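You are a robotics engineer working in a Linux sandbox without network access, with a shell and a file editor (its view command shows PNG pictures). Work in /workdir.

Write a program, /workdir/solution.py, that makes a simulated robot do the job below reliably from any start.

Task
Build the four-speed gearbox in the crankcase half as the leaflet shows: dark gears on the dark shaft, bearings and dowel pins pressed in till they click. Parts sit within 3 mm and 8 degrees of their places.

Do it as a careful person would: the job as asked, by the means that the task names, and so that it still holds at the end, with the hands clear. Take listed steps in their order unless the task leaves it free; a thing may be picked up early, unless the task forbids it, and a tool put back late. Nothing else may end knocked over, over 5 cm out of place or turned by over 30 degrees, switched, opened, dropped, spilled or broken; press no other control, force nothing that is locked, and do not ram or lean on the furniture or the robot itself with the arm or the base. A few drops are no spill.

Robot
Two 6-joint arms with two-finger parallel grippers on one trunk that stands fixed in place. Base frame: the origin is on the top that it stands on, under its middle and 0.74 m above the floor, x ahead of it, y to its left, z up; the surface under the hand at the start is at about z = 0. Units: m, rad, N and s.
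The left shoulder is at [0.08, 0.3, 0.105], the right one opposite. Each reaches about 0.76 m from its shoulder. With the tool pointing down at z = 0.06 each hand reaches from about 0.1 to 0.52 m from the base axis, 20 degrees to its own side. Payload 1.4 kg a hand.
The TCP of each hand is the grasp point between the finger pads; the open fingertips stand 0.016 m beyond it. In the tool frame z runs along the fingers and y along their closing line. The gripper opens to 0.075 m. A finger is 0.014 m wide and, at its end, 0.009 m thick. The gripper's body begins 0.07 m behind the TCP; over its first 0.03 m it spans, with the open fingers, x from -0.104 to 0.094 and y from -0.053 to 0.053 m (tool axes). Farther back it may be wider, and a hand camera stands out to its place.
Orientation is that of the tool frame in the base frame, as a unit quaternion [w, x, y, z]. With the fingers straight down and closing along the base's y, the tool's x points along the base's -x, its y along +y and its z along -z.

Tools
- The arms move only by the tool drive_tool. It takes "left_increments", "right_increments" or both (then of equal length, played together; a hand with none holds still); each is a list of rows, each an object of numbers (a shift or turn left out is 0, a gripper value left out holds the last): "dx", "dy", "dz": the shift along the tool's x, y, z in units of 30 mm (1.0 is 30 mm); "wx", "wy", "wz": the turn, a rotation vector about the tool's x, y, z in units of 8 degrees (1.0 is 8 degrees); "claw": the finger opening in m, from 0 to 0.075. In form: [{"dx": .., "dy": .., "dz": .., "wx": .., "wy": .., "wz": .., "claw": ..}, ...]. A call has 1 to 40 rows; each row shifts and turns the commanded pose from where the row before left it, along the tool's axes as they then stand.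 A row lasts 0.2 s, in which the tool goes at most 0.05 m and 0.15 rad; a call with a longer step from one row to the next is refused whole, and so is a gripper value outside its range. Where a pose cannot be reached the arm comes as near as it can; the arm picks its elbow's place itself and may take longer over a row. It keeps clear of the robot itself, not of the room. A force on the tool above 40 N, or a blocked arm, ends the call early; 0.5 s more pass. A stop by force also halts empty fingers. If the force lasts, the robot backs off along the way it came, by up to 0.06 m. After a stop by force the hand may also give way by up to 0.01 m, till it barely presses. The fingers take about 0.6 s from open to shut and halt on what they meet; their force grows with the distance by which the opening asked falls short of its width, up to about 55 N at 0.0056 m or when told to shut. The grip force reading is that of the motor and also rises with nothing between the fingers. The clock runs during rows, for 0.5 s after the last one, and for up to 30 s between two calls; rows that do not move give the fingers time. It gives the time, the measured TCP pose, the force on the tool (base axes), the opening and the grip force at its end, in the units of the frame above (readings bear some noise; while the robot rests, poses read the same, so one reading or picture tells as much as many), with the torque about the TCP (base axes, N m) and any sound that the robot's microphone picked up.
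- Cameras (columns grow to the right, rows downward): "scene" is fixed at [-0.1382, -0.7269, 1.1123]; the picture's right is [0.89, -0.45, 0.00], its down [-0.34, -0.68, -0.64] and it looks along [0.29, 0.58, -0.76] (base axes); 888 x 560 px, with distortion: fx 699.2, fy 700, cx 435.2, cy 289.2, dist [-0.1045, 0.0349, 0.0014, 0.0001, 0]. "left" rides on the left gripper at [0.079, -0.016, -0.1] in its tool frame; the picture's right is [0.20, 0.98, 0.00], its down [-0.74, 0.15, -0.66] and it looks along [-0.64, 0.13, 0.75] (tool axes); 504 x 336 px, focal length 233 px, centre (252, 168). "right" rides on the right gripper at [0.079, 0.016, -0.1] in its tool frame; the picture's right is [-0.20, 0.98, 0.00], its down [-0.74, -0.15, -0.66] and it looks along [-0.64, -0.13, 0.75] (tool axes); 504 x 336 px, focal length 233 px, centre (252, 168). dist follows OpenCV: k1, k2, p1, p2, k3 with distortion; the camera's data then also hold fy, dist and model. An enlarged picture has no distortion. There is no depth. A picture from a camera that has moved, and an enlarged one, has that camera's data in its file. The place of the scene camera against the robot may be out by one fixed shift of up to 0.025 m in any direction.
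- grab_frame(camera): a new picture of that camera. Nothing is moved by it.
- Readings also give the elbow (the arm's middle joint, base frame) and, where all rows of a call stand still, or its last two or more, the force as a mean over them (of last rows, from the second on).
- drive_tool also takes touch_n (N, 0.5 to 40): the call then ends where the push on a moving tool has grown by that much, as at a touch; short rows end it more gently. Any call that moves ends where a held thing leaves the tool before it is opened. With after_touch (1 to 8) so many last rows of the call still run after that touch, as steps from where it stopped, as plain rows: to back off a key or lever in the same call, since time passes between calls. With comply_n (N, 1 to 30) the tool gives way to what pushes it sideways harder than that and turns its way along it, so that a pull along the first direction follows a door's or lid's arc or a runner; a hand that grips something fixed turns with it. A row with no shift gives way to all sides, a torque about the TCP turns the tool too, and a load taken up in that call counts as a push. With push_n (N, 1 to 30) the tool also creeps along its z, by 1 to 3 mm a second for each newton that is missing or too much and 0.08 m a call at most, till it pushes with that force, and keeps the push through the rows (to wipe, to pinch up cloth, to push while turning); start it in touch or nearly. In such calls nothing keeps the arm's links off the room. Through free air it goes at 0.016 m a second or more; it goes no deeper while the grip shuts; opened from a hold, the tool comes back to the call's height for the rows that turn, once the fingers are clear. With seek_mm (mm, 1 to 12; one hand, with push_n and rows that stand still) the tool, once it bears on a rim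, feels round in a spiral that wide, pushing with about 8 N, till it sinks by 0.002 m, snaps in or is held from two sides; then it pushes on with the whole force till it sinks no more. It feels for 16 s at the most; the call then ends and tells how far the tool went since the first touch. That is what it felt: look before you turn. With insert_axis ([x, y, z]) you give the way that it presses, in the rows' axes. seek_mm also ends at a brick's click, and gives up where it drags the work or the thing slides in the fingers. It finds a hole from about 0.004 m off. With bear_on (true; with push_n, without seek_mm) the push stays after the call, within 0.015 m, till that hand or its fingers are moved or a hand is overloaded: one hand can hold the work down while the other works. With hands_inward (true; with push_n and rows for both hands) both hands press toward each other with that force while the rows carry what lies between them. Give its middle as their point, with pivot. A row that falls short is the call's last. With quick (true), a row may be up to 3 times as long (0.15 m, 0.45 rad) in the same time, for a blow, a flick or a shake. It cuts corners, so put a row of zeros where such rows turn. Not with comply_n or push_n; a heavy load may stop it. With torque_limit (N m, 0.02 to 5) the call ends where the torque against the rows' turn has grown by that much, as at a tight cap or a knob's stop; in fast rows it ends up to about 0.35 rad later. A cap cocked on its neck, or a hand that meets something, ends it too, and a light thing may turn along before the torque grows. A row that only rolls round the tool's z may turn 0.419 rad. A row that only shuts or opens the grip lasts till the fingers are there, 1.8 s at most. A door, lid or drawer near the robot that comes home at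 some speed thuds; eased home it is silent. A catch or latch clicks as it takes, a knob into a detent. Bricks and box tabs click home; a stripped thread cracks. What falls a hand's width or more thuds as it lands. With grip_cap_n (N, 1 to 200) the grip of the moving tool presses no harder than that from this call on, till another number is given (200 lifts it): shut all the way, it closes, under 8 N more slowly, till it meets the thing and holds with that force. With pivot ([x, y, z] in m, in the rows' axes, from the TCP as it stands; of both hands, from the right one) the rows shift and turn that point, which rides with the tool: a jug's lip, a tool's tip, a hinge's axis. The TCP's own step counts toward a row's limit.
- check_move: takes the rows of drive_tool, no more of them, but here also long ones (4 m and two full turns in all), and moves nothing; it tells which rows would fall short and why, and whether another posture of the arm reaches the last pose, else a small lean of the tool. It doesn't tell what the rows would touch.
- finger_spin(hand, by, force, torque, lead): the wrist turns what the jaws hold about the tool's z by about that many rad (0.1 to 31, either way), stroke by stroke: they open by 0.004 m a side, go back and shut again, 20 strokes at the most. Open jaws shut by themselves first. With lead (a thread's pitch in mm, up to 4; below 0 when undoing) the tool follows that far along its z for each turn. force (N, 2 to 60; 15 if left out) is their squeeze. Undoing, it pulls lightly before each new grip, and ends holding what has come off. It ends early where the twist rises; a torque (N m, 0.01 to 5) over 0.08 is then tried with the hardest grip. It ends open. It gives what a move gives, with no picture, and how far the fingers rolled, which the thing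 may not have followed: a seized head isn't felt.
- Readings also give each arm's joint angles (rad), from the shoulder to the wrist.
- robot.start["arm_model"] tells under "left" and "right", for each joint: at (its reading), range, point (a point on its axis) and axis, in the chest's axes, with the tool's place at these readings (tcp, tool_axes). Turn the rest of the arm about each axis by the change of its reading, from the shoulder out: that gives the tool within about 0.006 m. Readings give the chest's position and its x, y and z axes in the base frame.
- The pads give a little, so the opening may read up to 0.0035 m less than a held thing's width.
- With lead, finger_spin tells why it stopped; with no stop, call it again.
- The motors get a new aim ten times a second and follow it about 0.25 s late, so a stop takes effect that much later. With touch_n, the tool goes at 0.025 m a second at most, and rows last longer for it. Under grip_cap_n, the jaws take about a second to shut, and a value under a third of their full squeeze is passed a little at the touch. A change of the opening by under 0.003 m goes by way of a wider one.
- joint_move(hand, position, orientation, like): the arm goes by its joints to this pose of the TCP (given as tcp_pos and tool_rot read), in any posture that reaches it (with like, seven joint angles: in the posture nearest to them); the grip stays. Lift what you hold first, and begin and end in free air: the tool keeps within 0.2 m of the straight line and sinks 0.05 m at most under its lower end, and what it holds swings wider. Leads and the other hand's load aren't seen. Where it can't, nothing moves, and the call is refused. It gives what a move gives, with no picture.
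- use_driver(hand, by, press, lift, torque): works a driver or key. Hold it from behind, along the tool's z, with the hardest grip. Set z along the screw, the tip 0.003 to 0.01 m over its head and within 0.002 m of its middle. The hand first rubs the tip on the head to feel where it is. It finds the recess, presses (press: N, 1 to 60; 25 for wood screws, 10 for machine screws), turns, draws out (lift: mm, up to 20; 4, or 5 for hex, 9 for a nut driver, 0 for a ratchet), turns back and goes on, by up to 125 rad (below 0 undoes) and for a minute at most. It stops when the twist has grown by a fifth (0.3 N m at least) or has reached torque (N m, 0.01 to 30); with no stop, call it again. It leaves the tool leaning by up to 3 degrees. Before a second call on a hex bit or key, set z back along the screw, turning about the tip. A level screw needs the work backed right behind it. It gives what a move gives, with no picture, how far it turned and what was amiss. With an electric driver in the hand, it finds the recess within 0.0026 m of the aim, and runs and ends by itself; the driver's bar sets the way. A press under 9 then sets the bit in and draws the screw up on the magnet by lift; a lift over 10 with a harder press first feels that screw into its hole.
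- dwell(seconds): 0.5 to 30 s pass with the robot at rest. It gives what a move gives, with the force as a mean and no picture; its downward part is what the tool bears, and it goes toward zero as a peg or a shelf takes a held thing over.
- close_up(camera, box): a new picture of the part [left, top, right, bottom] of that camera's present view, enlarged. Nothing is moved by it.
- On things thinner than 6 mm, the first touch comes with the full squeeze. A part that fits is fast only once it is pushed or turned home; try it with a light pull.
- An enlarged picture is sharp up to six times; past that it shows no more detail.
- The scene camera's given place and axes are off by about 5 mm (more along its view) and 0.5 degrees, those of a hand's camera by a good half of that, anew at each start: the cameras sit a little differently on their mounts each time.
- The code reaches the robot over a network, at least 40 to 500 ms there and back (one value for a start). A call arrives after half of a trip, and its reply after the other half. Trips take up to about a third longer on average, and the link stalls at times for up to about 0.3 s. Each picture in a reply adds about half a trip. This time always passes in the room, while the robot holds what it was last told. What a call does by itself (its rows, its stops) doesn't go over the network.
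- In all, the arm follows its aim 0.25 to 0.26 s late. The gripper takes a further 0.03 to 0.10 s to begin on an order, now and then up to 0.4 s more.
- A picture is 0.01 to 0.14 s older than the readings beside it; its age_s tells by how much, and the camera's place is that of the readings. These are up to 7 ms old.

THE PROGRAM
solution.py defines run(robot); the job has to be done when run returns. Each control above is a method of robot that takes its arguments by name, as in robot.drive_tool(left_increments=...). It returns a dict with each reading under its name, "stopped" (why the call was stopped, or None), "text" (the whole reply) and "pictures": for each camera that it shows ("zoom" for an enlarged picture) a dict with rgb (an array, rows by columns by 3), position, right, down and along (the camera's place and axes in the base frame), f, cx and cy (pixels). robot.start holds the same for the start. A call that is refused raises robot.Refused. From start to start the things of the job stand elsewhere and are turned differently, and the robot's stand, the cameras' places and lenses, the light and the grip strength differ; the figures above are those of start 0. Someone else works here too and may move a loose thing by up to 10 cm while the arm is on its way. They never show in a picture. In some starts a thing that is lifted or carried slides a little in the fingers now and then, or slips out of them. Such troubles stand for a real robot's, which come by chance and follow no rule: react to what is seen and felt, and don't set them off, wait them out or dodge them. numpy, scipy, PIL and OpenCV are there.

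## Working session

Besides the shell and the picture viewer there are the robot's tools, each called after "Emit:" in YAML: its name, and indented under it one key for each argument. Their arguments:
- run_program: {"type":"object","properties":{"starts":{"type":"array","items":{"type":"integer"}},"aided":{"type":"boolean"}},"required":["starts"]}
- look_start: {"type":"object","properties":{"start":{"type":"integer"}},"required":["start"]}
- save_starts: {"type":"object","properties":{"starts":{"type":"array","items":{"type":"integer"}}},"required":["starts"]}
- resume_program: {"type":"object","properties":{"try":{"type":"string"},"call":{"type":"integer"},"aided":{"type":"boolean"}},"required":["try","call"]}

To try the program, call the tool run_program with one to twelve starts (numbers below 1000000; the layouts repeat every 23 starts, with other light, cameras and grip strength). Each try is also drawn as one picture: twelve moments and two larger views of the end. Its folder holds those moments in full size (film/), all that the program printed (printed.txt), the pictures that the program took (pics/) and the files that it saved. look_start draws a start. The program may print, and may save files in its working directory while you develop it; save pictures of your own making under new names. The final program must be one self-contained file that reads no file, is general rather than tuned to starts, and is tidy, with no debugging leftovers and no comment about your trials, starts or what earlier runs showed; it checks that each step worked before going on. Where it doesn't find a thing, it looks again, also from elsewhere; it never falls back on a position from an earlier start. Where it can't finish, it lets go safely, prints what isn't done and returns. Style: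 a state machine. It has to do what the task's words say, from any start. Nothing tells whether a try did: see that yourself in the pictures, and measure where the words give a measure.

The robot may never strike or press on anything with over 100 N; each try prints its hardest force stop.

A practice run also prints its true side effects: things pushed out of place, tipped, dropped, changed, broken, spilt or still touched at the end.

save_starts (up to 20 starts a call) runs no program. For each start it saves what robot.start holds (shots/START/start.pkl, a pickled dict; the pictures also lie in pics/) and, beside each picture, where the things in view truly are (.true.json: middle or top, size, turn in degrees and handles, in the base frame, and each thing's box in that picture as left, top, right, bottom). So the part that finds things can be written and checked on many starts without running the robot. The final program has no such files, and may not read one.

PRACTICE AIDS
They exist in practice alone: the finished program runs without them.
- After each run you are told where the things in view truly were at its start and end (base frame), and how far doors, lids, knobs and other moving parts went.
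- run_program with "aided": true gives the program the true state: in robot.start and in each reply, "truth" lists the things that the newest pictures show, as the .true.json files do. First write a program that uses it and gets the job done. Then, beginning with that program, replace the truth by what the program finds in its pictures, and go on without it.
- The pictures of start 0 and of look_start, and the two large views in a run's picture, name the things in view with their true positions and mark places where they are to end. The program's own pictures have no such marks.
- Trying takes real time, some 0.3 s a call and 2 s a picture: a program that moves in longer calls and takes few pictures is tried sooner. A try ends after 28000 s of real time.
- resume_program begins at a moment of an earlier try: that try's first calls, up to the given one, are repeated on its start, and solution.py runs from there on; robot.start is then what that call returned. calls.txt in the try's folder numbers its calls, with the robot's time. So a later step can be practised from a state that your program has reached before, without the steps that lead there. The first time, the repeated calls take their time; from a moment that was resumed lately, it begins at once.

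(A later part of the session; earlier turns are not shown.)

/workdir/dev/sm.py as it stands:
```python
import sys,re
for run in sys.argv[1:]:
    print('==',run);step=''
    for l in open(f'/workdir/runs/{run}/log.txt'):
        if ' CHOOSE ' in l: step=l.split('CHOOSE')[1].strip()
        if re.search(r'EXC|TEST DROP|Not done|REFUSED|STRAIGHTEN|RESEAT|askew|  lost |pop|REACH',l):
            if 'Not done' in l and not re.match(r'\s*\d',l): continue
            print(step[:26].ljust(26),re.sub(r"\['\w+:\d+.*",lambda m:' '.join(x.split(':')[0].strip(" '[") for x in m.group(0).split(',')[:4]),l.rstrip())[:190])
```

Emit:
run_program:
  starts: [24,26,29,30,33,37,39,40,43,44,88,84]

```text
start 24: the program ran to its end; ended at 2219 s after 822 calls; force stops 0; side effects: none; picture: runs/023_start24/film.png
truly, at the start (base frame, m): dark main shaft middle [0.485, -0.074, 0.054], turned -112.0 degrees; bright counter shaft middle [0.465, -0.126, 0.054], turned -112.0 degrees; shift drum middle [0.226, 0.084, 0.041], turned -86.0 degrees; kick starter shaft middle [0.138, -0.091, 0.055], turned -135.0 degrees; white-ringed bright gear middle [0.395, 0.299, 0.008], turned -147.0 degrees; red-ringed bright gear middle [0.498, 0.478, 0.008], turned 92.0 degrees; red-ringed dark gear middle [0.251, 0.311, 0.008], turned 134.0 degrees; yellow-ringed bright gear middle [0.181, 0.154, 0.008], turned -161.0 degrees; yellow-ringed dark gear middle [0.264, -0.1, 0.008], turned 136.0 degrees; blue-ringed bright gear middle [0.5, 0.199, 0.008], turned 113.0 degrees; blue-ringed dark gear middle [0.3, 0.437, 0.008], turned -5.0 degrees; spacer ring middle [0.327, -0.067, 0.005], turned -90.0 degrees; bronze bush middle [0.224, -0.182, 0.007], turned -63.0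 degrees; spacer ring middle [0.298, -0.263, 0.005], turned 143.0 degrees; bronze bush middle [0.152, -0.012, 0.007], turned -109.0 degrees; shaft bearing middle [0.148, -0.187, 0.005], turned 75.0 degrees
truly, at the end (base frame, m): dark main shaft middle [0.36, 0.142, 0.074], turned -100.0 degrees; bright counter shaft middle [0.36, 0.102, 0.074], turned -64.0 degrees; shift drum middle [0.408, 0.13, 0.067], turned -26.0 degrees; kick starter shaft middle [0.36, 0.055, 0.081], turned -148.0 degrees; white-ringed bright gear middle [0.36, 0.102, 0.043], turned 177.0 degrees; red-ringed bright gear middle [0.36, 0.102, 0.058], turned -5.0 degrees; red-ringed dark gear middle [0.36, 0.142, 0.058], turned 162.0 degrees; yellow-ringed bright gear middle [0.36, 0.102, 0.073], turned -102.0 degrees; yellow-ringed dark gear middle [0.36, 0.142, 0.073], turned 112.0 degrees; blue-ringed bright gear middle [0.359, 0.103, 0.088], turned 29.0 degrees; blue-ringed dark gear middle [0.36, 0.142, 0.088], turned -114.0 degrees; spacer ring middle [0.36, 0.142, 0.1], turned -114.0 degrees; bronze bush middle [0.36, 0.142, 0.112], turned -64.0 degrees; spacer ring middle [0.359, 0.103, 0.1], turned -134.0 degrees; bronze bush middle [0.359, 0.103, 0.112], turned -122.0 degrees; shaft bearing middle [0.36, 0.142, 0.031], turned 63.0 degrees
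left 0 t 2218.9 real 4685

start 26: the program ran to its end; ended at 1256 s after 671 calls; force stops 0; side effects: none; picture: runs/023_start26/film.png
truly, at the start (base frame, m): dark main shaft middle [0.447, -0.456, 0.054], turned -91.0 degrees; bright counter shaft middle [0.446, -0.511, 0.054], turned -91.0 degrees; shift drum middle [0.532, -0.582, 0.041], turned -163.0 degrees; kick starter shaft middle [0.421, -0.714, 0.055], turned -151.0 degrees; white-ringed bright gear middle [0.34, -0.053, 0.008], turned 3.0 degrees; red-ringed bright gear middle [0.311, 0.073, 0.008], turned 146.0 degrees; red-ringed dark gear middle [0.508, -0.198, 0.008], turned -34.0 degrees; yellow-ringed bright gear middle [0.434, 0.004, 0.008], turned 169.0 degrees; yellow-ringed dark gear middle [0.257, -0.274, 0.008], turned -81.0 degrees; blue-ringed bright gear middle [0.124, -0.103, 0.008], turned 108.0 degrees; blue-ringed dark gear middle [0.482, -0.122, 0.008], turned -46.0 degrees; spacer ring middle [0.165, -0.442, 0.005], turned -140.0 degrees; bronze bush middle [0.212, -0.622, 0.007], turned -41.0 degrees; spacer ring middle [0.225, -0.351, 0.005], turned 143.0 degrees; bronze bush middle [0.304, -0.667, 0.007], turned -136.0 degrees; shaft bearing middle [0.281, -0.143, 0.005], turned -40.0 degrees
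truly, at the end (base frame, m): dark main shaft middle [0.36, -0.258, 0.074], turned -104.0 degrees; bright counter shaft middle [0.36, -0.298, 0.074], turned -115.0 degrees; shift drum middle [0.408, -0.27, 0.067], turned -103.0 degrees; kick starter shaft middle [0.36, -0.345, 0.081], turned -91.0 degrees; white-ringed bright gear middle [0.36, -0.299, 0.043], turned -92.0 degrees; red-ringed bright gear middle [0.36, -0.298, 0.058], turned 170.0 degrees; red-ringed dark gear middle [0.36, -0.258, 0.058], turned 14.0 degrees; yellow-ringed bright gear middle [0.36, -0.298, 0.073], turned 50.0 degrees; yellow-ringed dark gear middle [0.36, -0.258, 0.073], turned -117.0 degrees; blue-ringed bright gear middle [0.36, -0.298, 0.088], turned 0.0 degrees; blue-ringed dark gear middle [0.36, -0.258, 0.088], turned 14.0 degrees; spacer ring middle [0.36, -0.257, 0.1], turned 4.0 degrees; bronze bush middle [0.36, -0.257, 0.112], turned 78.0 degrees; spacer ring middle [0.36, -0.298, 0.1], turned -73.0 degrees; bronze bush middle [0.36, -0.298, 0.112], turned -3.0 degrees; shaft bearing middle [0.36, -0.258, 0.031], turned 162.0 degrees
left 0 t 1256.4 real 2888

start 29: the program crashed; ended at 455 s after 152 calls; force stops 0; side effects: none; picture: runs/023_start29/film.png
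truly, at the start (base frame, m): dark main shaft middle [0.44, -0.457, 0.054], turned -87.0 degrees; bright counter shaft middle [0.443, -0.512, 0.054], turned -87.0 degrees; shift drum middle [0.218, -0.504, 0.041], turned -122.0 degrees; kick starter shaft middle [0.498, -0.393, 0.055], turned -1.0 degrees; white-ringed bright gear middle [0.27, 0.008, 0.008], turned -116.0 degrees; red-ringed bright gear middle [0.178, -0.188, 0.008], turned 48.0 degrees; red-ringed dark gear middle [0.488, 0.045, 0.008], turned 6.0 degrees; yellow-ringed bright gear middle [0.412, -0.107, 0.008], turned -120.0 degrees; yellow-ringed dark gear middle [0.253, -0.192, 0.008], turned -33.0 degrees; blue-ringed bright gear middle [0.47, -0.02, 0.008], turned -164.0 degrees; blue-ringed dark gear middle [0.215, -0.085, 0.008], turned 112.0 degrees; spacer ring middle [0.208, -0.67, 0.005], turned -19.0 degrees; bronze bush middle [0.172, -0.566, 0.007], turned -86.0 degrees; spacer ring middle [0.274, -0.727, 0.005], turned 121.0 degrees; bronze bush middle [0.302, -0.629, 0.007], turned 113.0 degrees; shaft bearing middle [0.252, -0.396, 0.005], turned 76.0 degrees
truly, at the end (base frame, m): dark main shaft middle [0.44, -0.457, 0.054], turned -87.0 degrees; bright counter shaft middle [0.443, -0.512, 0.054], turned -87.0 degrees; kick starter shaft middle [0.498, -0.393, 0.055], turned -1.0 degrees; white-ringed bright gear middle [0.27, 0.008, 0.008], turned -116.0 degrees; red-ringed bright gear middle [0.178, -0.188, 0.008], turned 48.0 degrees; red-ringed dark gear middle [0.488, 0.045, 0.008], turned 6.0 degrees; yellow-ringed bright gear middle [0.412, -0.107, 0.008], turned -120.0 degrees; yellow-ringed dark gear middle [0.253, -0.192, 0.008], turned -33.0 degrees; blue-ringed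 bright gear middle [0.47, -0.02, 0.008], turned -164.0 degrees; blue-ringed dark gear middle [0.215, -0.085, 0.008], turned 112.0 degrees; spacer ring middle [0.208, -0.67, 0.005], turned -19.0 degrees; bronze bush middle [0.172, -0.566, 0.007], turned -86.0 degrees; shaft bearing middle [0.36, -0.258, 0.031], turned -7.0 degrees; shaft bearing middle [0.424, -0.413, 0.014], turned -19.0 degrees; dowel pin middle [0.347, -0.54, 0.011], turned -139.0 degrees; shaft holder middle [0.432, -0.54, 0.008], turned -87.0 degrees
  r = _umath_linalg.det(a, signature=signature)
left 18 t 453.7 real 1549
Traceback (most recent call last):
  File "solution.py", line 2775, in run
    with contextlib.redirect_stdout(io.StringIO()) as out: job.run()
                                                           ~~~~~~~^^
  File "solution.py", line 2062, in run
    state = getattr(self, state.name.lower())()
  File "solution.py", line 2744, in w
    r = fn(self)
  File "solution.py", line 2254, in approach
    if not hand.reaches(self.plan.pick):
           ~~~~~~~~~~~~^^^^^^^^^^^^^^^^
  File "solution.py", line 2696, in reaches
    r = _reaches(self, frame)
  File "solution.py", line 916, in reaches
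    twist = twist_between(self.commanded, links(self.side, self.joints_for(frame))[-1])
  File "solution.py", line 69, in twist_between
    return np.r_[step[:3, 3], rotation_vector(step[:3, :3])]
                              ~~~~~~~~~~~~~~~^^^^^^^^^^^^^^
  File "solution.py", line 25, in rotation_vector
    return Rotation.from_matrix(matrix).as_rotvec()
           ~~~~~~~~~~~~~~~~~~~~^^^^^^^^
  File "scipy/spatial/transform/_rotation.pyx", line 1159, in scipy.spatial.transform._rotation.Rotation.from_matrix
numpy.linalg.LinAlgError: SVD did not converge

start 30: the program ran to its end; ended at 1677 s after 717 calls; force stops 0; side effects: none; picture: runs/023_start30/film.png
truly, at the start (base frame, m): dark main shaft middle [0.462, -0.458, 0.054], turned -90.0 degrees; bright counter shaft middle [0.462, -0.513, 0.054], turned -90.0 degrees; shift drum middle [0.472, -0.379, 0.041], turned -15.0 degrees; kick starter shaft middle [0.139, -0.613, 0.055], turned -47.0 degrees; white-ringed bright gear middle [0.27, 0.042, 0.008], turned 114.0 degrees; red-ringed bright gear middle [0.206, -0.048, 0.008], turned -9.0 degrees; red-ringed dark gear middle [0.361, 0.006, 0.008], turned 85.0 degrees; yellow-ringed bright gear middle [0.496, -0.188, 0.008], turned 117.0 degrees; yellow-ringed dark gear middle [0.5, -0.301, 0.008], turned 127.0 degrees; blue-ringed bright gear middle [0.573, -0.014, 0.008], turned 35.0 degrees; blue-ringed dark gear middle [0.354, -0.084, 0.008], turned -117.0 degrees; spacer ring middle [0.363, -0.513, 0.005], turned -11.0 degrees; bronze bush middle [0.239, -0.44, 0.007], turned -45.0 degrees; spacer ring middle [0.551, -0.636, 0.005], turned -71.0 degrees; bronze bush middle [0.23, -0.57, 0.007], turned -5.0 degrees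; shaft bearing middle [0.228, -0.148, 0.005], turned 15.0 degrees
truly, at the end (base frame, m): dark main shaft middle [0.36, -0.257, 0.074], turned -90.0 degrees; bright counter shaft middle [0.36, -0.299, 0.074], turned -126.0 degrees; shift drum middle [0.408, -0.27, 0.067], turned -16.0 degrees; kick starter shaft middle [0.36, -0.345, 0.081], turned 49.0 degrees; white-ringed bright gear middle [0.36, -0.298, 0.043], turned 6.0 degrees; red-ringed bright gear middle [0.36, -0.299, 0.058], turned 2.0 degrees; red-ringed dark gear middle [0.36, -0.258, 0.058], turned 96.0 degrees; yellow-ringed bright gear middle [0.36, -0.299, 0.073], turned 33.0 degrees; yellow-ringed dark gear middle [0.36, -0.257, 0.073], turned -161.0 degrees; blue-ringed bright gear middle [0.36, -0.299, 0.088], turned 84.0 degrees; blue-ringed dark gear middle [0.36, -0.258, 0.088], turned -81.0 degrees; spacer ring middle [0.36, -0.257, 0.1], turned 48.0 degrees; bronze bush middle [0.36, -0.299, 0.112], turned 62.0 degrees; spacer ring middle [0.36, -0.299, 0.1], turned 36.0 degrees; bronze bush middle [0.36, -0.258, 0.112], turned 115.0 degrees; shaft bearing middle [0.36, -0.258, 0.031], turned -105.0 degrees
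left 0 t 1676.6 real 3715

start 33: the program ran to its end; ended at 45 s after 14 calls; force stops 0; side effects: none; picture: runs/023_start33/film.png
truly, at the start (base frame, m): dark main shaft middle [0.465, -0.47, 0.054], turned -90.0 degrees; bright counter shaft middle [0.465, -0.525, 0.054], turned -90.0 degrees; shift drum middle [0.291, -0.457, 0.041], turned -150.0 degrees; kick starter shaft middle [0.494, -0.388, 0.055], turned -145.0 degrees; white-ringed bright gear middle [0.353, -0.04, 0.008], turned -95.0 degrees; red-ringed bright gear middle [0.586, 0.092, 0.008], turned -93.0 degrees; red-ringed dark gear middle [0.413, -0.141, 0.008], turned -75.0 degrees; yellow-ringed bright gear middle [0.189, -0.145, 0.008], turned 38.0 degrees; yellow-ringed dark gear middle [0.179, -0.073, 0.008], turned -6.0 degrees; blue-ringed bright gear middle [0.511, 0.005, 0.008], turned 65.0 degrees; blue-ringed dark gear middle [0.48, 0.077, 0.008], turned -7.0 degrees; spacer ring middle [0.17, -0.429, 0.005], turned 60.0 degrees; bronze bush middle [0.279, -0.547, 0.007], turned -163.0 degrees; spacer ring middle [0.25, -0.4, 0.005], turned -176.0 degrees; bronze bush middle [0.614, -0.594, 0.007], turned 106.0 degrees; shaft bearing middle [0.243, -0.349, 0.005], turned 51.0 degrees
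truly, at the end (base frame, m): dark main shaft middle [0.465, -0.47, 0.054], turned -90.0 degrees; bright counter shaft middle [0.465, -0.525, 0.054], turned -90.0 degrees; shift drum middle [0.291, -0.457, 0.041], turned -150.0 degrees; kick starter shaft middle [0.494, -0.388, 0.055], turned -145.0 degrees; white-ringed bright gear middle [0.353, -0.04, 0.008], turned -95.0 degrees; red-ringed bright gear middle [0.586, 0.092, 0.008], turned -93.0 degrees; red-ringed dark gear middle [0.413, -0.141, 0.008], turned -75.0 degrees; yellow-ringed bright gear middle [0.189, -0.145, 0.008], turned 38.0 degrees; yellow-ringed dark gear middle [0.179, -0.073, 0.008], turned -6.0 degrees; blue-ringed bright gear middle [0.511, 0.005, 0.008], turned 65.0 degrees; blue-ringed dark gear middle [0.48, 0.077, 0.008], turned -7.0 degrees; spacer ring middle [0.17, -0.429, 0.005], turned 60.0 degrees; bronze bush middle [0.279, -0.547, 0.007], turned -163.0 degrees; spacer ring middle [0.25, -0.4, 0.005], turned -176.0 degrees; bronze bush middle [0.614, -0.594, 0.007], turned 106.0 degrees; shaft bearing middle [0.243, -0.349, 0.005], turned 51.0 degrees
left 19 t 45.1 real 104

start 37: the program ran to its end; ended at 1777 s after 864 calls; force stops 0; side effects: none; picture: runs/023_start37/film.png
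truly, at the start (base frame, m): dark main shaft middle [0.44, -0.448, 0.054], turned -88.0 degrees; bright counter shaft middle [0.442, -0.503, 0.054], turned -88.0 degrees; shift drum middle [0.319, -0.419, 0.041], turned 145.0 degrees; kick starter shaft middle [0.592, -0.588, 0.055], turned -91.0 degrees; white-ringed bright gear middle [0.273, -0.104, 0.008], turned -131.0 degrees; red-ringed bright gear middle [0.503, -0.209, 0.008], turned 134.0 degrees; red-ringed dark gear middle [0.501, -0.065, 0.008], turned 160.0 degrees; yellow-ringed bright gear middle [0.2, -0.2, 0.008], turned -57.0 degrees; yellow-ringed dark gear middle [0.293, -0.006, 0.008], turned -173.0 degrees; blue-ringed bright gear middle [0.394, -0.016, 0.008], turned -35.0 degrees; blue-ringed dark gear middle [0.466, 0.093, 0.008], turned -177.0 degrees; spacer ring middle [0.209, -0.263, 0.005], turned -100.0 degrees; bronze bush middle [0.21, -0.689, 0.007], turned 179.0 degrees; spacer ring middle [0.282, -0.66, 0.005], turned -5.0 degrees; bronze bush middle [0.23, -0.596, 0.007], turned -42.0 degrees; shaft bearing middle [0.299, -0.527, 0.005], turned -79.0 degrees
truly, at the end (base frame, m): dark main shaft middle [0.36, -0.257, 0.074], turned -100.0 degrees; bright counter shaft middle [0.36, -0.298, 0.074], turned -124.0 degrees; shift drum middle [0.408, -0.27, 0.067], turned -132.0 degrees; kick starter shaft middle [0.36, -0.345, 0.081], turned -55.0 degrees; white-ringed bright gear middle [0.36, -0.298, 0.043], turned 134.0 degrees; red-ringed bright gear middle [0.36, -0.298, 0.058], turned -141.0 degrees; red-ringed dark gear middle [0.36, -0.258, 0.058], turned 172.0 degrees; yellow-ringed bright gear middle [0.36, -0.298, 0.073], turned 124.0 degrees; yellow-ringed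 dark gear middle [0.36, -0.258, 0.073], turned -161.0 degrees; blue-ringed bright gear middle [0.359, -0.298, 0.088], turned -166.0 degrees; blue-ringed dark gear middle [0.36, -0.257, 0.088], turned -141.0 degrees; spacer ring middle [0.359, -0.298, 0.1], turned 9.0 degrees; bronze bush middle [0.36, -0.298, 0.112], turned 168.0 degrees; spacer ring middle [0.36, -0.257, 0.1], turned 116.0 degrees; bronze bush middle [0.36, -0.257, 0.112], turned 79.0 degrees; shaft bearing middle [0.36, -0.258, 0.031], turned -126.0 degrees
left 0 t 1776.7 real 3593

start 39: the program ran to its end; ended at 1478 s after 679 calls; force stops 0; side effects: none; picture: runs/023_start39/film.png
truly, at the start (base frame, m): dark main shaft middle [0.454, -0.459, 0.054], turned -95.0 degrees; bright counter shaft middle [0.449, -0.513, 0.054], turned -95.0 degrees; shift drum middle [0.246, -0.467, 0.041], turned -144.0 degrees; kick starter shaft middle [0.6, -0.614, 0.055], turned 60.0 degrees; white-ringed bright gear middle [0.401, -0.045, 0.008], turned -39.0 degrees; red-ringed bright gear middle [0.174, 0.005, 0.008], turned 32.0 degrees; red-ringed dark gear middle [0.546, 0.088, 0.008], turned 2.0 degrees; yellow-ringed bright gear middle [0.172, -0.23, 0.008], turned 140.0 degrees; yellow-ringed dark gear middle [0.172, -0.083, 0.008], turned 42.0 degrees; blue-ringed bright gear middle [0.226, -0.149, 0.008], turned -77.0 degrees; blue-ringed dark gear middle [0.508, -0.056, 0.008], turned -163.0 degrees; spacer ring middle [0.341, -0.444, 0.005], turned -27.0 degrees; bronze bush middle [0.422, -0.712, 0.007], turned -11.0 degrees; spacer ring middle [0.167, -0.696, 0.005], turned 58.0 degrees; bronze bush middle [0.188, -0.47, 0.007], turned 91.0 degrees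; shaft bearing middle [0.234, -0.6, 0.005], turned -113.0 degrees
truly, at the end (base frame, m): dark main shaft middle [0.36, -0.258, 0.074], turned -107.0 degrees; bright counter shaft middle [0.36, -0.298, 0.074], turned -131.0 degrees; shift drum middle [0.408, -0.27, 0.067], turned -95.0 degrees; kick starter shaft middle [0.36, -0.345, 0.081], turned 120.0 degrees; white-ringed bright gear middle [0.36, -0.298, 0.043], turned -123.0 degrees; red-ringed bright gear middle [0.36, -0.299, 0.058], turned 21.0 degrees; red-ringed dark gear middle [0.36, -0.258, 0.058], turned 1.0 degrees; yellow-ringed bright gear middle [0.36, -0.298, 0.073], turned -148.0 degrees; yellow-ringed dark gear middle [0.36, -0.258, 0.073], turned 42.0 degrees; blue-ringed bright gear middle [0.36, -0.298, 0.088], turned -160.0 degrees; blue-ringed dark gear middle [0.36, -0.258, 0.088], turned -116.0 degrees; spacer ring middle [0.36, -0.299, 0.1], turned 106.0 degrees; bronze bush middle [0.36, -0.299, 0.112], turned -17.0 degrees; spacer ring middle [0.36, -0.257, 0.1], turned -169.0 degrees; bronze bush middle [0.36, -0.258, 0.112], turned -52.0 degrees; shaft bearing middle [0.36, -0.258, 0.031], turned -142.0 degrees
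left 0 t 1478.4 real 3456

start 40: the program ran to its end; ended at 1560 s after 831 calls; force stops 0; side effects: none; picture: runs/023_start40/film.png
truly, at the start (base frame, m): dark main shaft middle [0.452, -0.086, 0.054], turned -88.0 degrees; bright counter shaft middle [0.454, -0.141, 0.054], turned -88.0 degrees; shift drum middle [0.555, -0.244, 0.041], turned -55.0 degrees; kick starter shaft middle [0.261, -0.171, 0.055], turned -154.0 degrees; white-ringed bright gear middle [0.223, 0.032, 0.008], turned 132.0 degrees; red-ringed bright gear middle [0.437, 0.449, 0.008], turned 161.0 degrees; red-ringed dark gear middle [0.501, 0.267, 0.008], turned -68.0 degrees; yellow-ringed bright gear middle [0.237, 0.213, 0.008], turned -28.0 degrees; yellow-ringed dark gear middle [0.189, 0.115, 0.008], turned -43.0 degrees; blue-ringed bright gear middle [0.5, 0.041, 0.008], turned 110.0 degrees; spacer ring middle [0.244, -0.091, 0.005], turned -37.0 degrees; bronze bush middle [0.363, -0.301, 0.007], turned 110.0 degrees; spacer ring middle [0.181, -0.211, 0.005], turned -91.0 degrees; bronze bush middle [0.544, -0.134, 0.007], turned -140.0 degrees; shaft bearing middle [0.278, -0.306, 0.005], turned 176.0 degrees; dowel pin middle [0.349, -0.25, 0.011], turned -82.0 degrees
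truly, at the end (base frame, m): dark main shaft middle [0.36, 0.142, 0.074], turned -87.0 degrees; bright counter shaft middle [0.36, 0.102, 0.074], turned -32.0 degrees; shift drum middle [0.408, 0.13, 0.067], turned 53.0 degrees; kick starter shaft middle [0.36, 0.055, 0.081], turned -131.0 degrees; white-ringed bright gear middle [0.36, 0.101, 0.043], turned 155.0 degrees; red-ringed bright gear middle [0.36, 0.102, 0.058], turned -5.0 degrees; red-ringed dark gear middle [0.36, 0.142, 0.058], turned -153.0 degrees; yellow-ringed bright gear middle [0.36, 0.102, 0.073], turned -113.0 degrees; yellow-ringed dark gear middle [0.36, 0.142, 0.073], turned -131.0 degrees; blue-ringed bright gear middle [0.36, 0.102, 0.088], turned 24.0 degrees; blue-ringed dark gear middle [0.36, 0.142, 0.088], turned -171.0 degrees; spacer ring middle [0.36, 0.142, 0.1], turned -61.0 degrees; bronze bush middle [0.36, 0.142, 0.112], turned 122.0 degrees; spacer ring middle [0.36, 0.102, 0.1], turned -80.0 degrees; bronze bush middle [0.36, 0.102, 0.112], turned -93.0 degrees; dowel pin middle [0.41, 0.034, 0.052], turned -28.0 degrees
left 0 t 1559.6 real 3440

start 43: the program ran to its end; ended at 1439 s after 721 calls; force stops 0; side effects: none; picture: runs/023_start43/film.png
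truly, at the start (base frame, m): dark main shaft middle [0.494, -0.058, 0.054], turned -90.0 degrees; bright counter shaft middle [0.495, -0.113, 0.054], turned -90.0 degrees; shift drum middle [0.166, 0.094, 0.041], turned 178.0 degrees; kick starter shaft middle [0.12, -0.035, 0.055], turned 48.0 degrees; white-ringed bright gear middle [0.234, 0.201, 0.008], turned -61.0 degrees; red-ringed bright gear middle [0.297, 0.293, 0.008], turned 133.0 degrees; red-ringed dark gear middle [0.502, 0.384, 0.008], turned 57.0 degrees; yellow-ringed bright gear middle [0.167, 0.414, 0.008], turned -43.0 degrees; yellow-ringed dark gear middle [0.406, 0.383, 0.008], turned 99.0 degrees; blue-ringed bright gear middle [0.447, 0.307, 0.008], turned 1.0 degrees; blue-ringed dark gear middle [0.499, 0.181, 0.008], turned -24.0 degrees; spacer ring middle [0.398, -0.11, 0.005], turned -166.0 degrees; spacer ring middle [0.228, 0.058, 0.005], turned 112.0 degrees; shaft bearing middle [0.341, -0.317, 0.005], turned -124.0 degrees; dowel pin middle [0.465, -0.332, 0.011], turned -51.0 degrees; shaft bearing middle [0.379, -0.038, 0.005], turned 167.0 degrees
truly, at the end (base frame, m): dark main shaft middle [0.36, 0.142, 0.074], turned -102.0 degrees; bright counter shaft middle [0.36, 0.101, 0.074], turned -54.0 degrees; shift drum middle [0.408, 0.13, 0.067], turned -134.0 degrees; kick starter shaft middle [0.36, 0.055, 0.081], turned 99.0 degrees; white-ringed bright gear middle [0.36, 0.102, 0.043], turned -110.0 degrees; red-ringed bright gear middle [0.36, 0.102, 0.058], turned 48.0 degrees; red-ringed dark gear middle [0.36, 0.142, 0.058], turned -50.0 degrees; yellow-ringed bright gear middle [0.36, 0.101, 0.073], turned -116.0 degrees; yellow-ringed dark gear middle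 [0.36, 0.142, 0.073], turned 2.0 degrees; blue-ringed bright gear middle [0.359, 0.101, 0.088], turned -93.0 degrees; blue-ringed dark gear middle [0.36, 0.142, 0.088], turned -96.0 degrees; spacer ring middle [0.359, 0.101, 0.1], turned 140.0 degrees; bronze bush middle [0.36, 0.142, 0.112], turned -73.0 degrees; spacer ring middle [0.36, 0.142, 0.1], turned 87.0 degrees; bronze bush middle [0.359, 0.101, 0.112], turned -6.0 degrees; dowel pin middle [0.41, 0.034, 0.052], turned 16.0 degrees
left 0 t 1438.7 real 3068

start 44: the program ran to its end; ended at 1700 s after 816 calls; force stops 0; side effects: none; picture: runs/023_start44/film.png
truly, at the start (base frame, m): dark main shaft middle [0.47, -0.065, 0.054], turned -92.0 degrees; bright counter shaft middle [0.467, -0.12, 0.054], turned -92.0 degrees; shift drum middle [0.476, -0.317, 0.016], turned 177.0 degrees; kick starter shaft middle [0.501, 0.011, 0.055], turned -73.0 degrees; white-ringed bright gear middle [0.196, 0.087, 0.008], turned 22.0 degrees; red-ringed bright gear middle [0.204, 0.199, 0.008], turned -4.0 degrees; red-ringed dark gear middle [0.407, 0.311, 0.008], turned 84.0 degrees; yellow-ringed bright gear middle [0.301, 0.248, 0.008], turned 40.0 degrees; blue-ringed bright gear middle [0.484, 0.224, 0.008], turned -127.0 degrees; blue-ringed dark gear middle [0.189, 0.302, 0.008], turned 159.0 degrees; spacer ring middle [0.257, -0.173, 0.005], turned 89.0 degrees; bronze bush middle [0.311, -0.199, 0.007], turned -20.0 degrees; spacer ring middle [0.582, -0.156, 0.005], turned -27.0 degrees; bronze bush middle [0.265, 0.107, 0.007], turned -166.0 degrees; dowel pin middle [0.307, -0.241, 0.011], turned -179.0 degrees; shaft bearing middle [0.212, -0.024, 0.005], turned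 -28.0 degrees
truly, at the end (base frame, m): dark main shaft middle [0.36, 0.142, 0.074], turned -93.0 degrees; bright counter shaft middle [0.36, 0.102, 0.074], turned -58.0 degrees; shift drum middle [0.408, 0.13, 0.067], turned -26.0 degrees; kick starter shaft middle [0.36, 0.055, 0.081], turned -49.0 degrees; white-ringed bright gear middle [0.36, 0.102, 0.043], turned -2.0 degrees; red-ringed bright gear middle [0.36, 0.102, 0.058], turned -76.0 degrees; red-ringed dark gear middle [0.36, 0.142, 0.058], turned -1.0 degrees; yellow-ringed bright gear middle [0.36, 0.102, 0.073], turned -127.0 degrees; yellow-ringed dark gear middle [0.36, 0.142, 0.073], turned 101.0 degrees; blue-ringed bright gear middle [0.36, 0.102, 0.088], turned 150.0 degrees; blue-ringed dark gear middle [0.36, 0.142, 0.088], turned 40.0 degrees; spacer ring middle [0.36, 0.142, 0.1], turned 65.0 degrees; bronze bush middle [0.36, 0.142, 0.112], turned -36.0 degrees; spacer ring middle [0.36, 0.103, 0.1], turned -2.0 degrees; bronze bush middle [0.361, 0.103, 0.112], turned 123.0 degrees; dowel pin middle [0.33, 0.192, 0.052], turned -82.0 degrees
left 0 t 1699.7 real 3921

start 88: the program ran to its end; ended at 1658 s after 915 calls; force stops 0; side effects: none; picture: runs/023_start88/film.png
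truly, at the start (base frame, m): dark main shaft middle [0.462, -0.054, 0.054], turned -83.0 degrees; bright counter shaft middle [0.469, -0.108, 0.054], turned -83.0 degrees; shift drum middle [0.495, 0.072, 0.041], turned 122.0 degrees; white-ringed bright gear middle [0.134, 0.079, 0.008], turned -30.0 degrees; red-ringed bright gear middle [0.564, 0.484, 0.008], turned -22.0 degrees; red-ringed dark gear middle [0.532, 0.36, 0.008], turned -14.0 degrees; yellow-ringed bright gear middle [0.358, 0.307, 0.008], turned -156.0 degrees; yellow-ringed dark gear middle [0.449, 0.288, 0.008], turned 129.0 degrees; blue-ringed bright gear middle [0.427, 0.372, 0.008], turned 72.0 degrees; blue-ringed dark gear middle [0.216, 0.357, 0.008], turned -10.0 degrees; spacer ring middle [0.254, 0.075, 0.005], turned -144.0 degrees; bronze bush middle [0.327, -0.053, 0.007], turned 171.0 degrees; spacer ring middle [0.124, -0.168, 0.005], turned -125.0 degrees; bronze bush middle [0.218, -0.019, 0.007], turned -136.0 degrees; shaft bearing middle [0.327, -0.233, 0.005], turned -7.0 degrees; dowel pin middle [0.408, -0.288, 0.011], turned -174.0 degrees
truly, at the end (base frame, m): dark main shaft middle [0.36, 0.142, 0.074], turned -83.0 degrees; bright counter shaft middle [0.36, 0.101, 0.074], turned -59.0 degrees; shift drum middle [0.408, 0.13, 0.067], turned 157.0 degrees; kick starter shaft middle [0.36, 0.055, 0.081], turned -179.0 degrees; white-ringed bright gear middle [0.36, 0.101, 0.043], turned -95.0 degrees; red-ringed bright gear middle [0.36, 0.101, 0.058], turned -130.0 degrees; red-ringed dark gear middle [0.36, 0.142, 0.058], turned -135.0 degrees; yellow-ringed bright gear middle [0.36, 0.101, 0.073], turned 108.0 degrees; yellow-ringed dark gear middle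 [0.36, 0.142, 0.073], turned 45.0 degrees; blue-ringed bright gear middle [0.36, 0.101, 0.088], turned -36.0 degrees; blue-ringed dark gear middle [0.36, 0.142, 0.088], turned -154.0 degrees; spacer ring middle [0.36, 0.142, 0.1], turned 133.0 degrees; bronze bush middle [0.36, 0.142, 0.112], turned 145.0 degrees; spacer ring middle [0.36, 0.1, 0.1], turned -95.0 degrees; bronze bush middle [0.359, 0.1, 0.112], turned 172.0 degrees; shaft bearing middle [0.36, 0.142, 0.031], turned 175.0 degrees
left 0 t 1657.7 real 3550

start 84: the program ran to its end; ended at 1560 s after 696 calls; force stops 0; side effects: none; picture: runs/023_start84/film.png
truly, at the start (base frame, m): dark main shaft middle [0.449, -0.455, 0.054], turned -93.0 degrees; bright counter shaft middle [0.447, -0.51, 0.054], turned -93.0 degrees; shift drum middle [0.586, -0.571, 0.041], turned 151.0 degrees; kick starter shaft middle [0.156, -0.44, 0.055], turned -165.0 degrees; white-ringed bright gear middle [0.432, -0.107, 0.008], turned -149.0 degrees; red-ringed bright gear middle [0.185, -0.099, 0.008], turned 172.0 degrees; red-ringed dark gear middle [0.311, -0.003, 0.008], turned 161.0 degrees; yellow-ringed bright gear middle [0.196, -0.225, 0.008], turned 173.0 degrees; yellow-ringed dark gear middle [0.243, 0.031, 0.008], turned 104.0 degrees; blue-ringed bright gear middle [0.476, 0.121, 0.008], turned -173.0 degrees; blue-ringed dark gear middle [0.457, 0.015, 0.008], turned 38.0 degrees; spacer ring middle [0.266, -0.567, 0.005], turned -53.0 degrees; bronze bush middle [0.287, -0.684, 0.007], turned -43.0 degrees; spacer ring middle [0.205, -0.314, 0.005], turned 92.0 degrees; bronze bush middle [0.217, -0.634, 0.007], turned -110.0 degrees; shaft bearing middle [0.344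, -0.492, 0.005], turned -167.0 degrees
truly, at the end (base frame, m): dark main shaft middle [0.36, -0.257, 0.074], turned -116.0 degrees; bright counter shaft middle [0.36, -0.298, 0.074], turned -116.0 degrees; shift drum middle [0.408, -0.27, 0.067], turned -161.0 degrees; kick starter shaft middle [0.36, -0.345, 0.081], turned -57.0 degrees; white-ringed bright gear middle [0.36, -0.298, 0.043], turned -89.0 degrees; red-ringed bright gear middle [0.36, -0.298, 0.058], turned -152.0 degrees; red-ringed dark gear middle [0.36, -0.258, 0.058], turned -139.0 degrees; yellow-ringed bright gear middle [0.36, -0.298, 0.073], turned 102.0 degrees; yellow-ringed dark gear middle [0.36, -0.257, 0.073], turned 140.0 degrees; blue-ringed bright gear middle [0.36, -0.298, 0.088], turned 55.0 degrees; blue-ringed dark gear middle [0.36, -0.257, 0.088], turned 86.0 degrees; spacer ring middle [0.36, -0.257, 0.1], turned 79.0 degrees; bronze bush middle [0.36, -0.298, 0.112], turned 101.0 degrees; spacer ring middle [0.36, -0.298, 0.1], turned -137.0 degrees; bronze bush middle [0.36, -0.257, 0.112], turned -133.0 degrees; shaft bearing middle [0.36, -0.258, 0.031], turned -144.0 degrees
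left 0 t 1560.4 real 3573
```

```bash
cd /workdir; cut -c1-250 runs/023_start33/log.txt; cat runs/023_start33/printed.txt | head; cat runs/023_start33/calls.txt; ls runs/023_start33/pics
```

```text
   0    0.0 SURVEY 
  12   34.4   case None card None missing ['bearing', 'main shaft', 'counter shaft', 'kick shaft', 'white bright gear', 'red bright gear', 'red dark gear', 'yellow bright gear', 'yellow dark gear', 'blue bright gear', 'blue dark gear', 'spacer ring',
  12   34.4    
  12   34.4 RETIRE 
  14   45.1 Not done: bearing (main) is not in place.
Not done: bearing (counter) is not in place.
Not done: main shaft (main) is not in place.
Not done: counter shaft (counter) is not in place.
Not done: white bright gear (counter) is not in place.
Not done: kick shaft (kick) is not in place.
Not done: red dar
  14   45.1 calib left [-1.2 -0.1 -6.2  3.2 -0.5  1.1] [ 4.5 20.6 15.6 14.4  8.9  9.5] [0. 0. 0. 0. 0. 0. 0. 0. 0. 0. 0. 0. 0.] [0. 0. 0.] [0. 0. 0.]
  14   45.1 calib right [-0.2 -3.7 -4.7  2.2  2.5  1.8] [ 5.  17.2 14.2 13.   8.5  8.9] [0. 0. 0. 0. 0. 0. 0. 0. 0. 0. 0. 0. 0.] [0. 0. 0.] [0. 0. 0.]
left 19 t 45.1 real 104
1 5.4 s drive_tool
2 10.6 s drive_tool
3 10.8 s grab_frame
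4 14.3 s close_up
5 18.7 s drive_tool
6 22.9 s drive_tool
7 23.1 s grab_frame
8 26.5 s close_up
9 30.6 s drive_tool
10 34.4 s drive_tool
11 34.5 s grab_frame
12 37.5 s close_up
13 41.4 s drive_tool
14 45.1 s drive_tool
000_left.json
000_left.png
000_right.json
000_right.png
000_scene.json
000_scene.png
005_scene.json
005_scene.png
006_zoom.json
006_zoom.png
010_scene.json
010_scene.png
011_zoom.json
011_zoom.png
015_scene.json
015_scene.png
016_zoom.json
016_zoom.png
```

```bash
cd /workdir; grep -v "detect\|rival" runs/023_start29/log.txt | cut -c1-330 | tail -n 112
```

```text
   0    0.0 SURVEY 
   5   10.7   case [ 364.4 -294.6    0. ] card [ 549.8 -282.3    0. ] missing ['bearing', 'main shaft', 'counter shaft', 'kick shaft', 'white bright gear', 'red bright gear', 'red dark gear', 'yellow bright gear', 'yellow dark gear', 'blue bright gear', 'blue dark gear', 'spacer ring', 'bronze bush', 'shift drum', 'dowel pin']
   5   10.7    
   5   10.7 SEARCH 
  58  214.6   fit Fingers q0.73 n284 d [ 0.6 -0.1  1.2] [-0.2 -0.   0. ] at [ 0.6 -0.1  1.2] z [-0.   0.2]
  59  214.6   fit Case q0.50 n921 d [-12.6 -11.5  -8.8] [-0.6  1.7  0.4] at [ 351.8 -306.1   -8.8] z [1.7 0.6]
  59  214.6   fit Case q0.74 n907 d [-11.5 -12.6  -7.9] [-2.8  3.1  1.1] at [ 352.8 -307.2   -7.9] z [3.1 2.8]
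  60  214.6   fit Case q0.77 n907 d [-0.3 -0.   0.3] [-0.2  0.2 -0.1] at [ 364.  -294.6    0.3] z [0.2 0.2]
  73  248.5   fit Fingers q0.79 n284 d [ 2.7 -0.5 -2.3] [-0.   0.1  0.1] at [ 2.7 -0.5 -2.3] z [0.1 0. ]
  74  248.5   fit Case q0.77 n886 d [ 2.7 -4.4  6.5] [-1.1  0.2  2.3] at [ 367.  -299.     6.5] z [0.2 1.1]
  75  248.5   fit Case q0.79 n886 d [-0.3  0.3  0.3] [0.1 0.1 0.1] at [ 364.1 -294.3    0.3] z [ 0.1 -0.1]
  90  285.7   case [ 364.4 -294.6    0. ] card [ 549.8 -282.3    0. ] missing []
  90  285.7    bearing [ 258. -393.] 213; bearing [ 345. -467.] 108; main shaft [ 445. -454.] 106; counter shaft [ 448. -510.] 115; kick shaft [ 503. -390.] 118; white bright gear [274.  11.] 214; red bright gear [ 182. -185.] 184; red dark gear [492.  48.] 151; yellow bright gear [ 417. -104.] 161; yellow dark gear [ 257. -189.
  90  285.7 CHOOSE ('bearing', 'main')
  90  285.7   plan right  cost 8.8 tilt 15.0 spin 12.0 from [ 257.9 -393.4] 
  90  285.7 APPROACH 
  93  299.2   fit bearing q0.87 n245 d [-0.5  1.   1. ] [ 0.1 -0.  -3.7] at [ 257.4 -392.4    1. ] z [-0.  -0.1]
  94  299.2    
  94  299.2 GRASP 
  95  302.2   centre True 0 [ 0.2 -0.4] h -1.2
  97  303.6   fit bearing q0.85 n234 d [-0.2  0.6  0.3] [0.  0.  0.4] at [ 257.2 -392.1    0.3] z [-0. -0.]
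  99  306.6   centre True 2 [ 0.  -0.3] h 0.0
 102  309.6   fit bearing q0.91 n208 d [-0.6  0.3 -0.1] [-0.1 -0.1  0.7] at [ 256.7 -391.2   23.1] z [-0.2  0.2]
 102  309.6   hold [ 2.9 -0.1 21.9] [-14.5   0.9] w 30.2 
 102  309.6 CARRY 
 102  309.6   route 25 [31 49 67 82 82 82 82 82 82 81 81 80 57]
 104  316.9   fit Case q0.76 n606 d [-0.4  0.8 -0.4] [ 0.  -0.1  0.1] at [ 364.  -293.8   -0.4] z [-0.1 -0. ]
 105  316.9   fit bearing q0.74 n203 d [-0.1  0.2  0.2] [-0.1  0.2 -0.4] at [ 363.8 -253.7   56.3] z [ 0.5 -0.4]
 106  320.0   hold [ 3.1 -0.1 21.6] [-14.8   0.9] w 30.2 short 7.0 spin -71.9
 106  320.0 ALIGN 
 107  321.2   centre True 1 [-0.1 -0.3] h -0.8
 108  321.2   fit Case q0.75 n597 d [ 0.2 -0.1  0.2] [ 0.  -0.1  0. ] at [ 364.6 -294.7    0.2] z [-0.1 -0. ]
 108  321.2   centre True 0 [ 0.  -0.2] h -1.0
 108  321.2 ENTER 
 109  324.1   lower [-0.6 -0.9 -4.8] aim -7.0 F [-1.2  0.   1.6]
 109  324.1   height 4.2
 109  324.1 INSERT 
 109  324.1   height 4.2
 109  324.1 RELEASE 
 112  328.3 PRESS 
 114  333.1   fit Case q0.79 n544 d [-0.7 -0.3 -0.8] [ 0.3  0.1 -0.3] at [ 363.7 -294.9   -0.8] z [ 0.1 -0.3]
 115  335.5   contact line miss [-0.  -0.3 -0.1] F [0.3 0.2 1.6]
 116  336.7   centre True 1 [-0.  -0.1] h -0.0
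 117  338.5   lower [-0.3  0.2  1.4] aim 0.0 F [-1.   0.2  0.9]
 118  340.0     . drive r 4  p [ 358.6 -258.8   48.1] F [ 0.3 -1.6 10.2] w 12.1 0.0  {'heard': 'snap'}
 118  340.0   bear 10 [ 0.3 -1.6 10.2] [ 363.7 -253.7   51.6] True
 122  346.5 CHECK 
 123  346.5   fit Case q0.77 n809 d [-0.7  0.5  0.2] [ 0.  -0.1  0.2] at [ 363.7 -294.1    0.2] z [-0.1 -0. ]
 124  346.5   fit bearing q0.65 n223 d [-0.  -0.2  1.1] [ 0.  -0.1 -9.1] at [ 364.3 -254.3   27.1] z [0.  0.1]
 124  346.5    
 124  346.5 CHOOSE ('bearing', 'counter')
 124  346.5   plan right  cost 8.9 tilt 20.0 spin -12.0 from [ 344.8 -467.1] 
 124  346.5 APPROACH 
 127  357.3   fit bearing q0.82 n237 d [1.1 1.3 0.9] [-0.  -0.  -0.2] at [ 345.9 -465.8    0.9] z [-0.   0.1]
 128  357.3    
 128  357.3 GRASP 
 129  360.2   centre True 0 [-0.4  0.5] h 0.2
 131  361.6   fit bearing q0.79 n230 d [-0.1  0.2  0.3] [-0.   0.1 -0.7] at [ 345.  -466.4    0.3] z [0.1 0. ]
 132  363.5   centre True 1 [-0.9 -0.6] h 0.2
 135  366.5   fit bearing q0.85 n189 d [3.7 0.6 0.3] [-0.4  0.5 -0.2] at [ 348.7 -466.3   22.8] z [0.3 0.4]
 135  366.5   hold [-0.7  0.1 22.9] [-19.6   1. ] w 29.3 
 135  366.5 CARRY 
 135  366.5   route 27 [30 45 51 68 81 81 81 81 81 81 80 80 80 57]
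 136  370.4     . drive r 29  p [ 351.  -426.    97.6] F [ 0.7 -0.3  1.5] w 0.0 43.2 stopped in row 10 (right hand): the held thing left the tool; the commanded pose is now the measured one {'stopped in row 10 (right hand)': 'the held thing left the tool; the commanded pose is now the measured one'}
 136  370.4     TEXT ['stopped in row 10 (right hand): the held thing left the tool; the commanded pose is now the measured one']
 136  370.4   EXC Interrupted('stopped in row 10 (right hand): the held thing left the tool; the commanded pose is now the measured one') ['carry:2344', 'travel:1899', 'follow:2729', 'follow:958', 'command:942', 'send:1858', 'send:924']
 136  370.4 RECOVER 
 140  375.7 SEARCH 
 148  406.6   lost bearing []
 148  406.6   case [ 364.4 -294.6    0. ] card [ 549.8 -282.3    0. ] missing []
 148  406.6    bearing PROPPED [ 427. -412.] 92; main shaft [ 445. -454.] 106; counter shaft [ 448. -510.] 115; kick shaft [ 503. -390.] 118; white bright gear [274.  11.] 214; red bright gear [ 182. -185.] 184; red dark gear [492.  48.] 151; yellow bright gear [ 417. -104.] 161; yellow dark gear [ 257. -189.] 118; blue bright g
 148  406.6 CHOOSE ('bearing', 'counter')
 148  406.6   plan right relay [388.   43.4   0. ] True cost 21.6 tilt -34.0 spin 96.0 from [ 427.3 -412. ] 
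 148  406.6 APPROACH 
 151  453.7   fit Case q0.73 n319 d [ 0.3  0.7 -0.9] [-0.  -0.1 -0. ] at [ 364.6 -293.9   -0.9] z [-0.1  0. ]
 152  453.7   fit bearing q0.56 n248 d [0.6 5.4 1.2] [-6.4 11.6 -1.8] at [ 427.9 -403.5   11.4] z [  2.2 -47.6]
 152  453.7   EXC LinAlgError('SVD did not converge') ['approach:2254', 'reaches:2696', 'reaches:916', 'twist_between:69', 'rotation_vector:25', 'scipy.spatial.transform._rotation.Rotation.from_matrix:1159', 'svd:1862', '_raise_linalgerror_svd_nonconvergence:172']
 152  453.7 calib left [ 1.5 -5.4  0.5  1.5  0.5  0.9] [ 5.4 18.  12.7 13.7  7.5  9.6] [ 0.1  0.1  0.1  0.6  0.2 -2.3  0.   0.  -0.   0.  -0.  -0.   0. ] [ 6.5  3.1 -0.7] [ 0.1  0.1 -0. ]
 152  453.7 calib right [ 0.9 -1.9 -4.2 -0.5 -1.   0.3] [ 4.9 16.8 14.6 10.9  9.4  8.1] [-0.2 -0.1 -0.2 -2.5 -2.2  1.2  0.1  0.2  0.1 -0.  -0.   0.1  0.3] [-8.  -1.  -0.8] [ 0.1 -0.4 -0.1]
```

```bash
cd /workdir; python3 dev/sm.py $(ls runs | grep 023_) 2>&1 | cut -c1-260 | head -90
```

```text
== 023_start24
('red dark gear', 'main')   404 1493.9   lost red dark gear []
                            821 2209.1   askew bronze bush [-0.9  0.9  0. ]
== 023_start26
                            670 1247.5   askew bronze bush [-0.1  0.5  0. ]
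== 023_start29
('bearing', 'counter')      136  370.4   EXC Interrupted('stopped in row 10 (right hand): the held thing left the tool; the commanded pose is now the measured one') carry travel follow follow
('bearing', 'counter')      148  406.6   lost bearing []
('bearing', 'counter')      152  453.7   EXC LinAlgError('SVD did not converge') approach reaches reaches twist_between
== 023_start30
                            121  557.6   lost bearing []
('blue bright gear', 'coun  449 1175.8   lost blue bright gear []
                            716 1667.2   askew bronze bush [-0.6 -1.1  0. ]
== 023_start33
                             14   45.1 Not done: bearing (main) is not in place.
== 023_start37
('bearing', 'main')          56  253.6   EXC Unseen('the part between the fingers') grasp
('bearing', 'counter')      102  337.8   EXC Unseen('the part between the fingers') grasp
('bearing', 'counter')      113  356.1   EXC Unseen('the part between the fingers') grasp
('dowel pin', 'far pin')    809 1659.8   EXC Interrupted('the part does not enter') insert back_off
('dowel pin', 'far pin')    819 1681.6   EXC Unseen('the case') align
                            863 1765.3   askew bronze bush [-0.4  0.5  0. ]
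== 023_start39
                             68  415.6   lost bearing []
                            678 1469.6   askew bronze bush [-0.  -0.7  0. ]
== 023_start40
('red bright gear', 'count  330  648.6   EXC Interrupted('stopped in row 21 (left hand): the held thing left the tool; the commanded pose is now the measured one') carry travel follow follow
('red bright gear', 'count  336  656.2   lost red bright gear []
('yellow dark gear', 'main  379  738.7   EXC Interrupted('stopped in row 13 (left hand): the held thing left the tool; the commanded pose is now the measured one') carry travel follow follow
('yellow dark gear', 'main  386  746.2   lost yellow dark gear []
('blue bright gear', 'coun  501  936.8     . drive l 9  p [371.6  96.3 130.5] F [-2.2  0.5 15.8] w 36.7 52.6  {'heard': 'pop'}
                            760 1405.8   askew shift drum [0.2 0.9 0. ]
                            760 1405.8 RESEAT
                            830 1551.5   askew shift drum [ 0.9 -0.6  0. ]
== 023_start43
('blue bright gear', 'coun  483 1000.5   lost blue bright gear []
                            720 1427.8   askew shift drum [0.3 1.2 0. ]
== 023_start44
                             65  388.5   lost bearing []
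('bearing', 'main')          78  418.3   EXC Interrupted('stopped in row 12 (left hand): the held thing left the tool; the commanded pose is now the measured one') carry travel follow follow
('bearing', 'main')          86  458.9   lost bearing []
('bearing', 'main')          93  501.6   EXC Unseen('the part between the fingers') grasp
                            815 1690.3   askew shift drum [0.2 1.2 0. ]
== 023_start84
                             53  348.3   lost bearing []
('bearing', 'counter')       94  449.9   lost bearing []
                            695 1550.7   askew shift drum [0.4 0.3 0. ]
== 023_start88
('white bright gear', 'cou  353  741.9   EXC Interrupted('stopped in row 13 (left hand): the held thing left the tool; the commanded pose is now the measured one') carry travel follow follow
('white bright gear', 'cou  359  749.2   lost white bright gear []
                            860 1564.6   askew bronze bush [-0.8 -3.1  0. ]
                            860 1564.6 STRAIGHTEN
                            879 1597.5   askew bronze bush [-0.6 -3.9  0. ]
                            879 1597.5 STRAIGHTEN
                            898 1624.7   askew bronze bush [-0.6 -3.1  0. ]
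                            898 1624.7 STRAIGHTEN
                            914 1648.9   askew bronze bush [-1.  -1.9  0. ]
```

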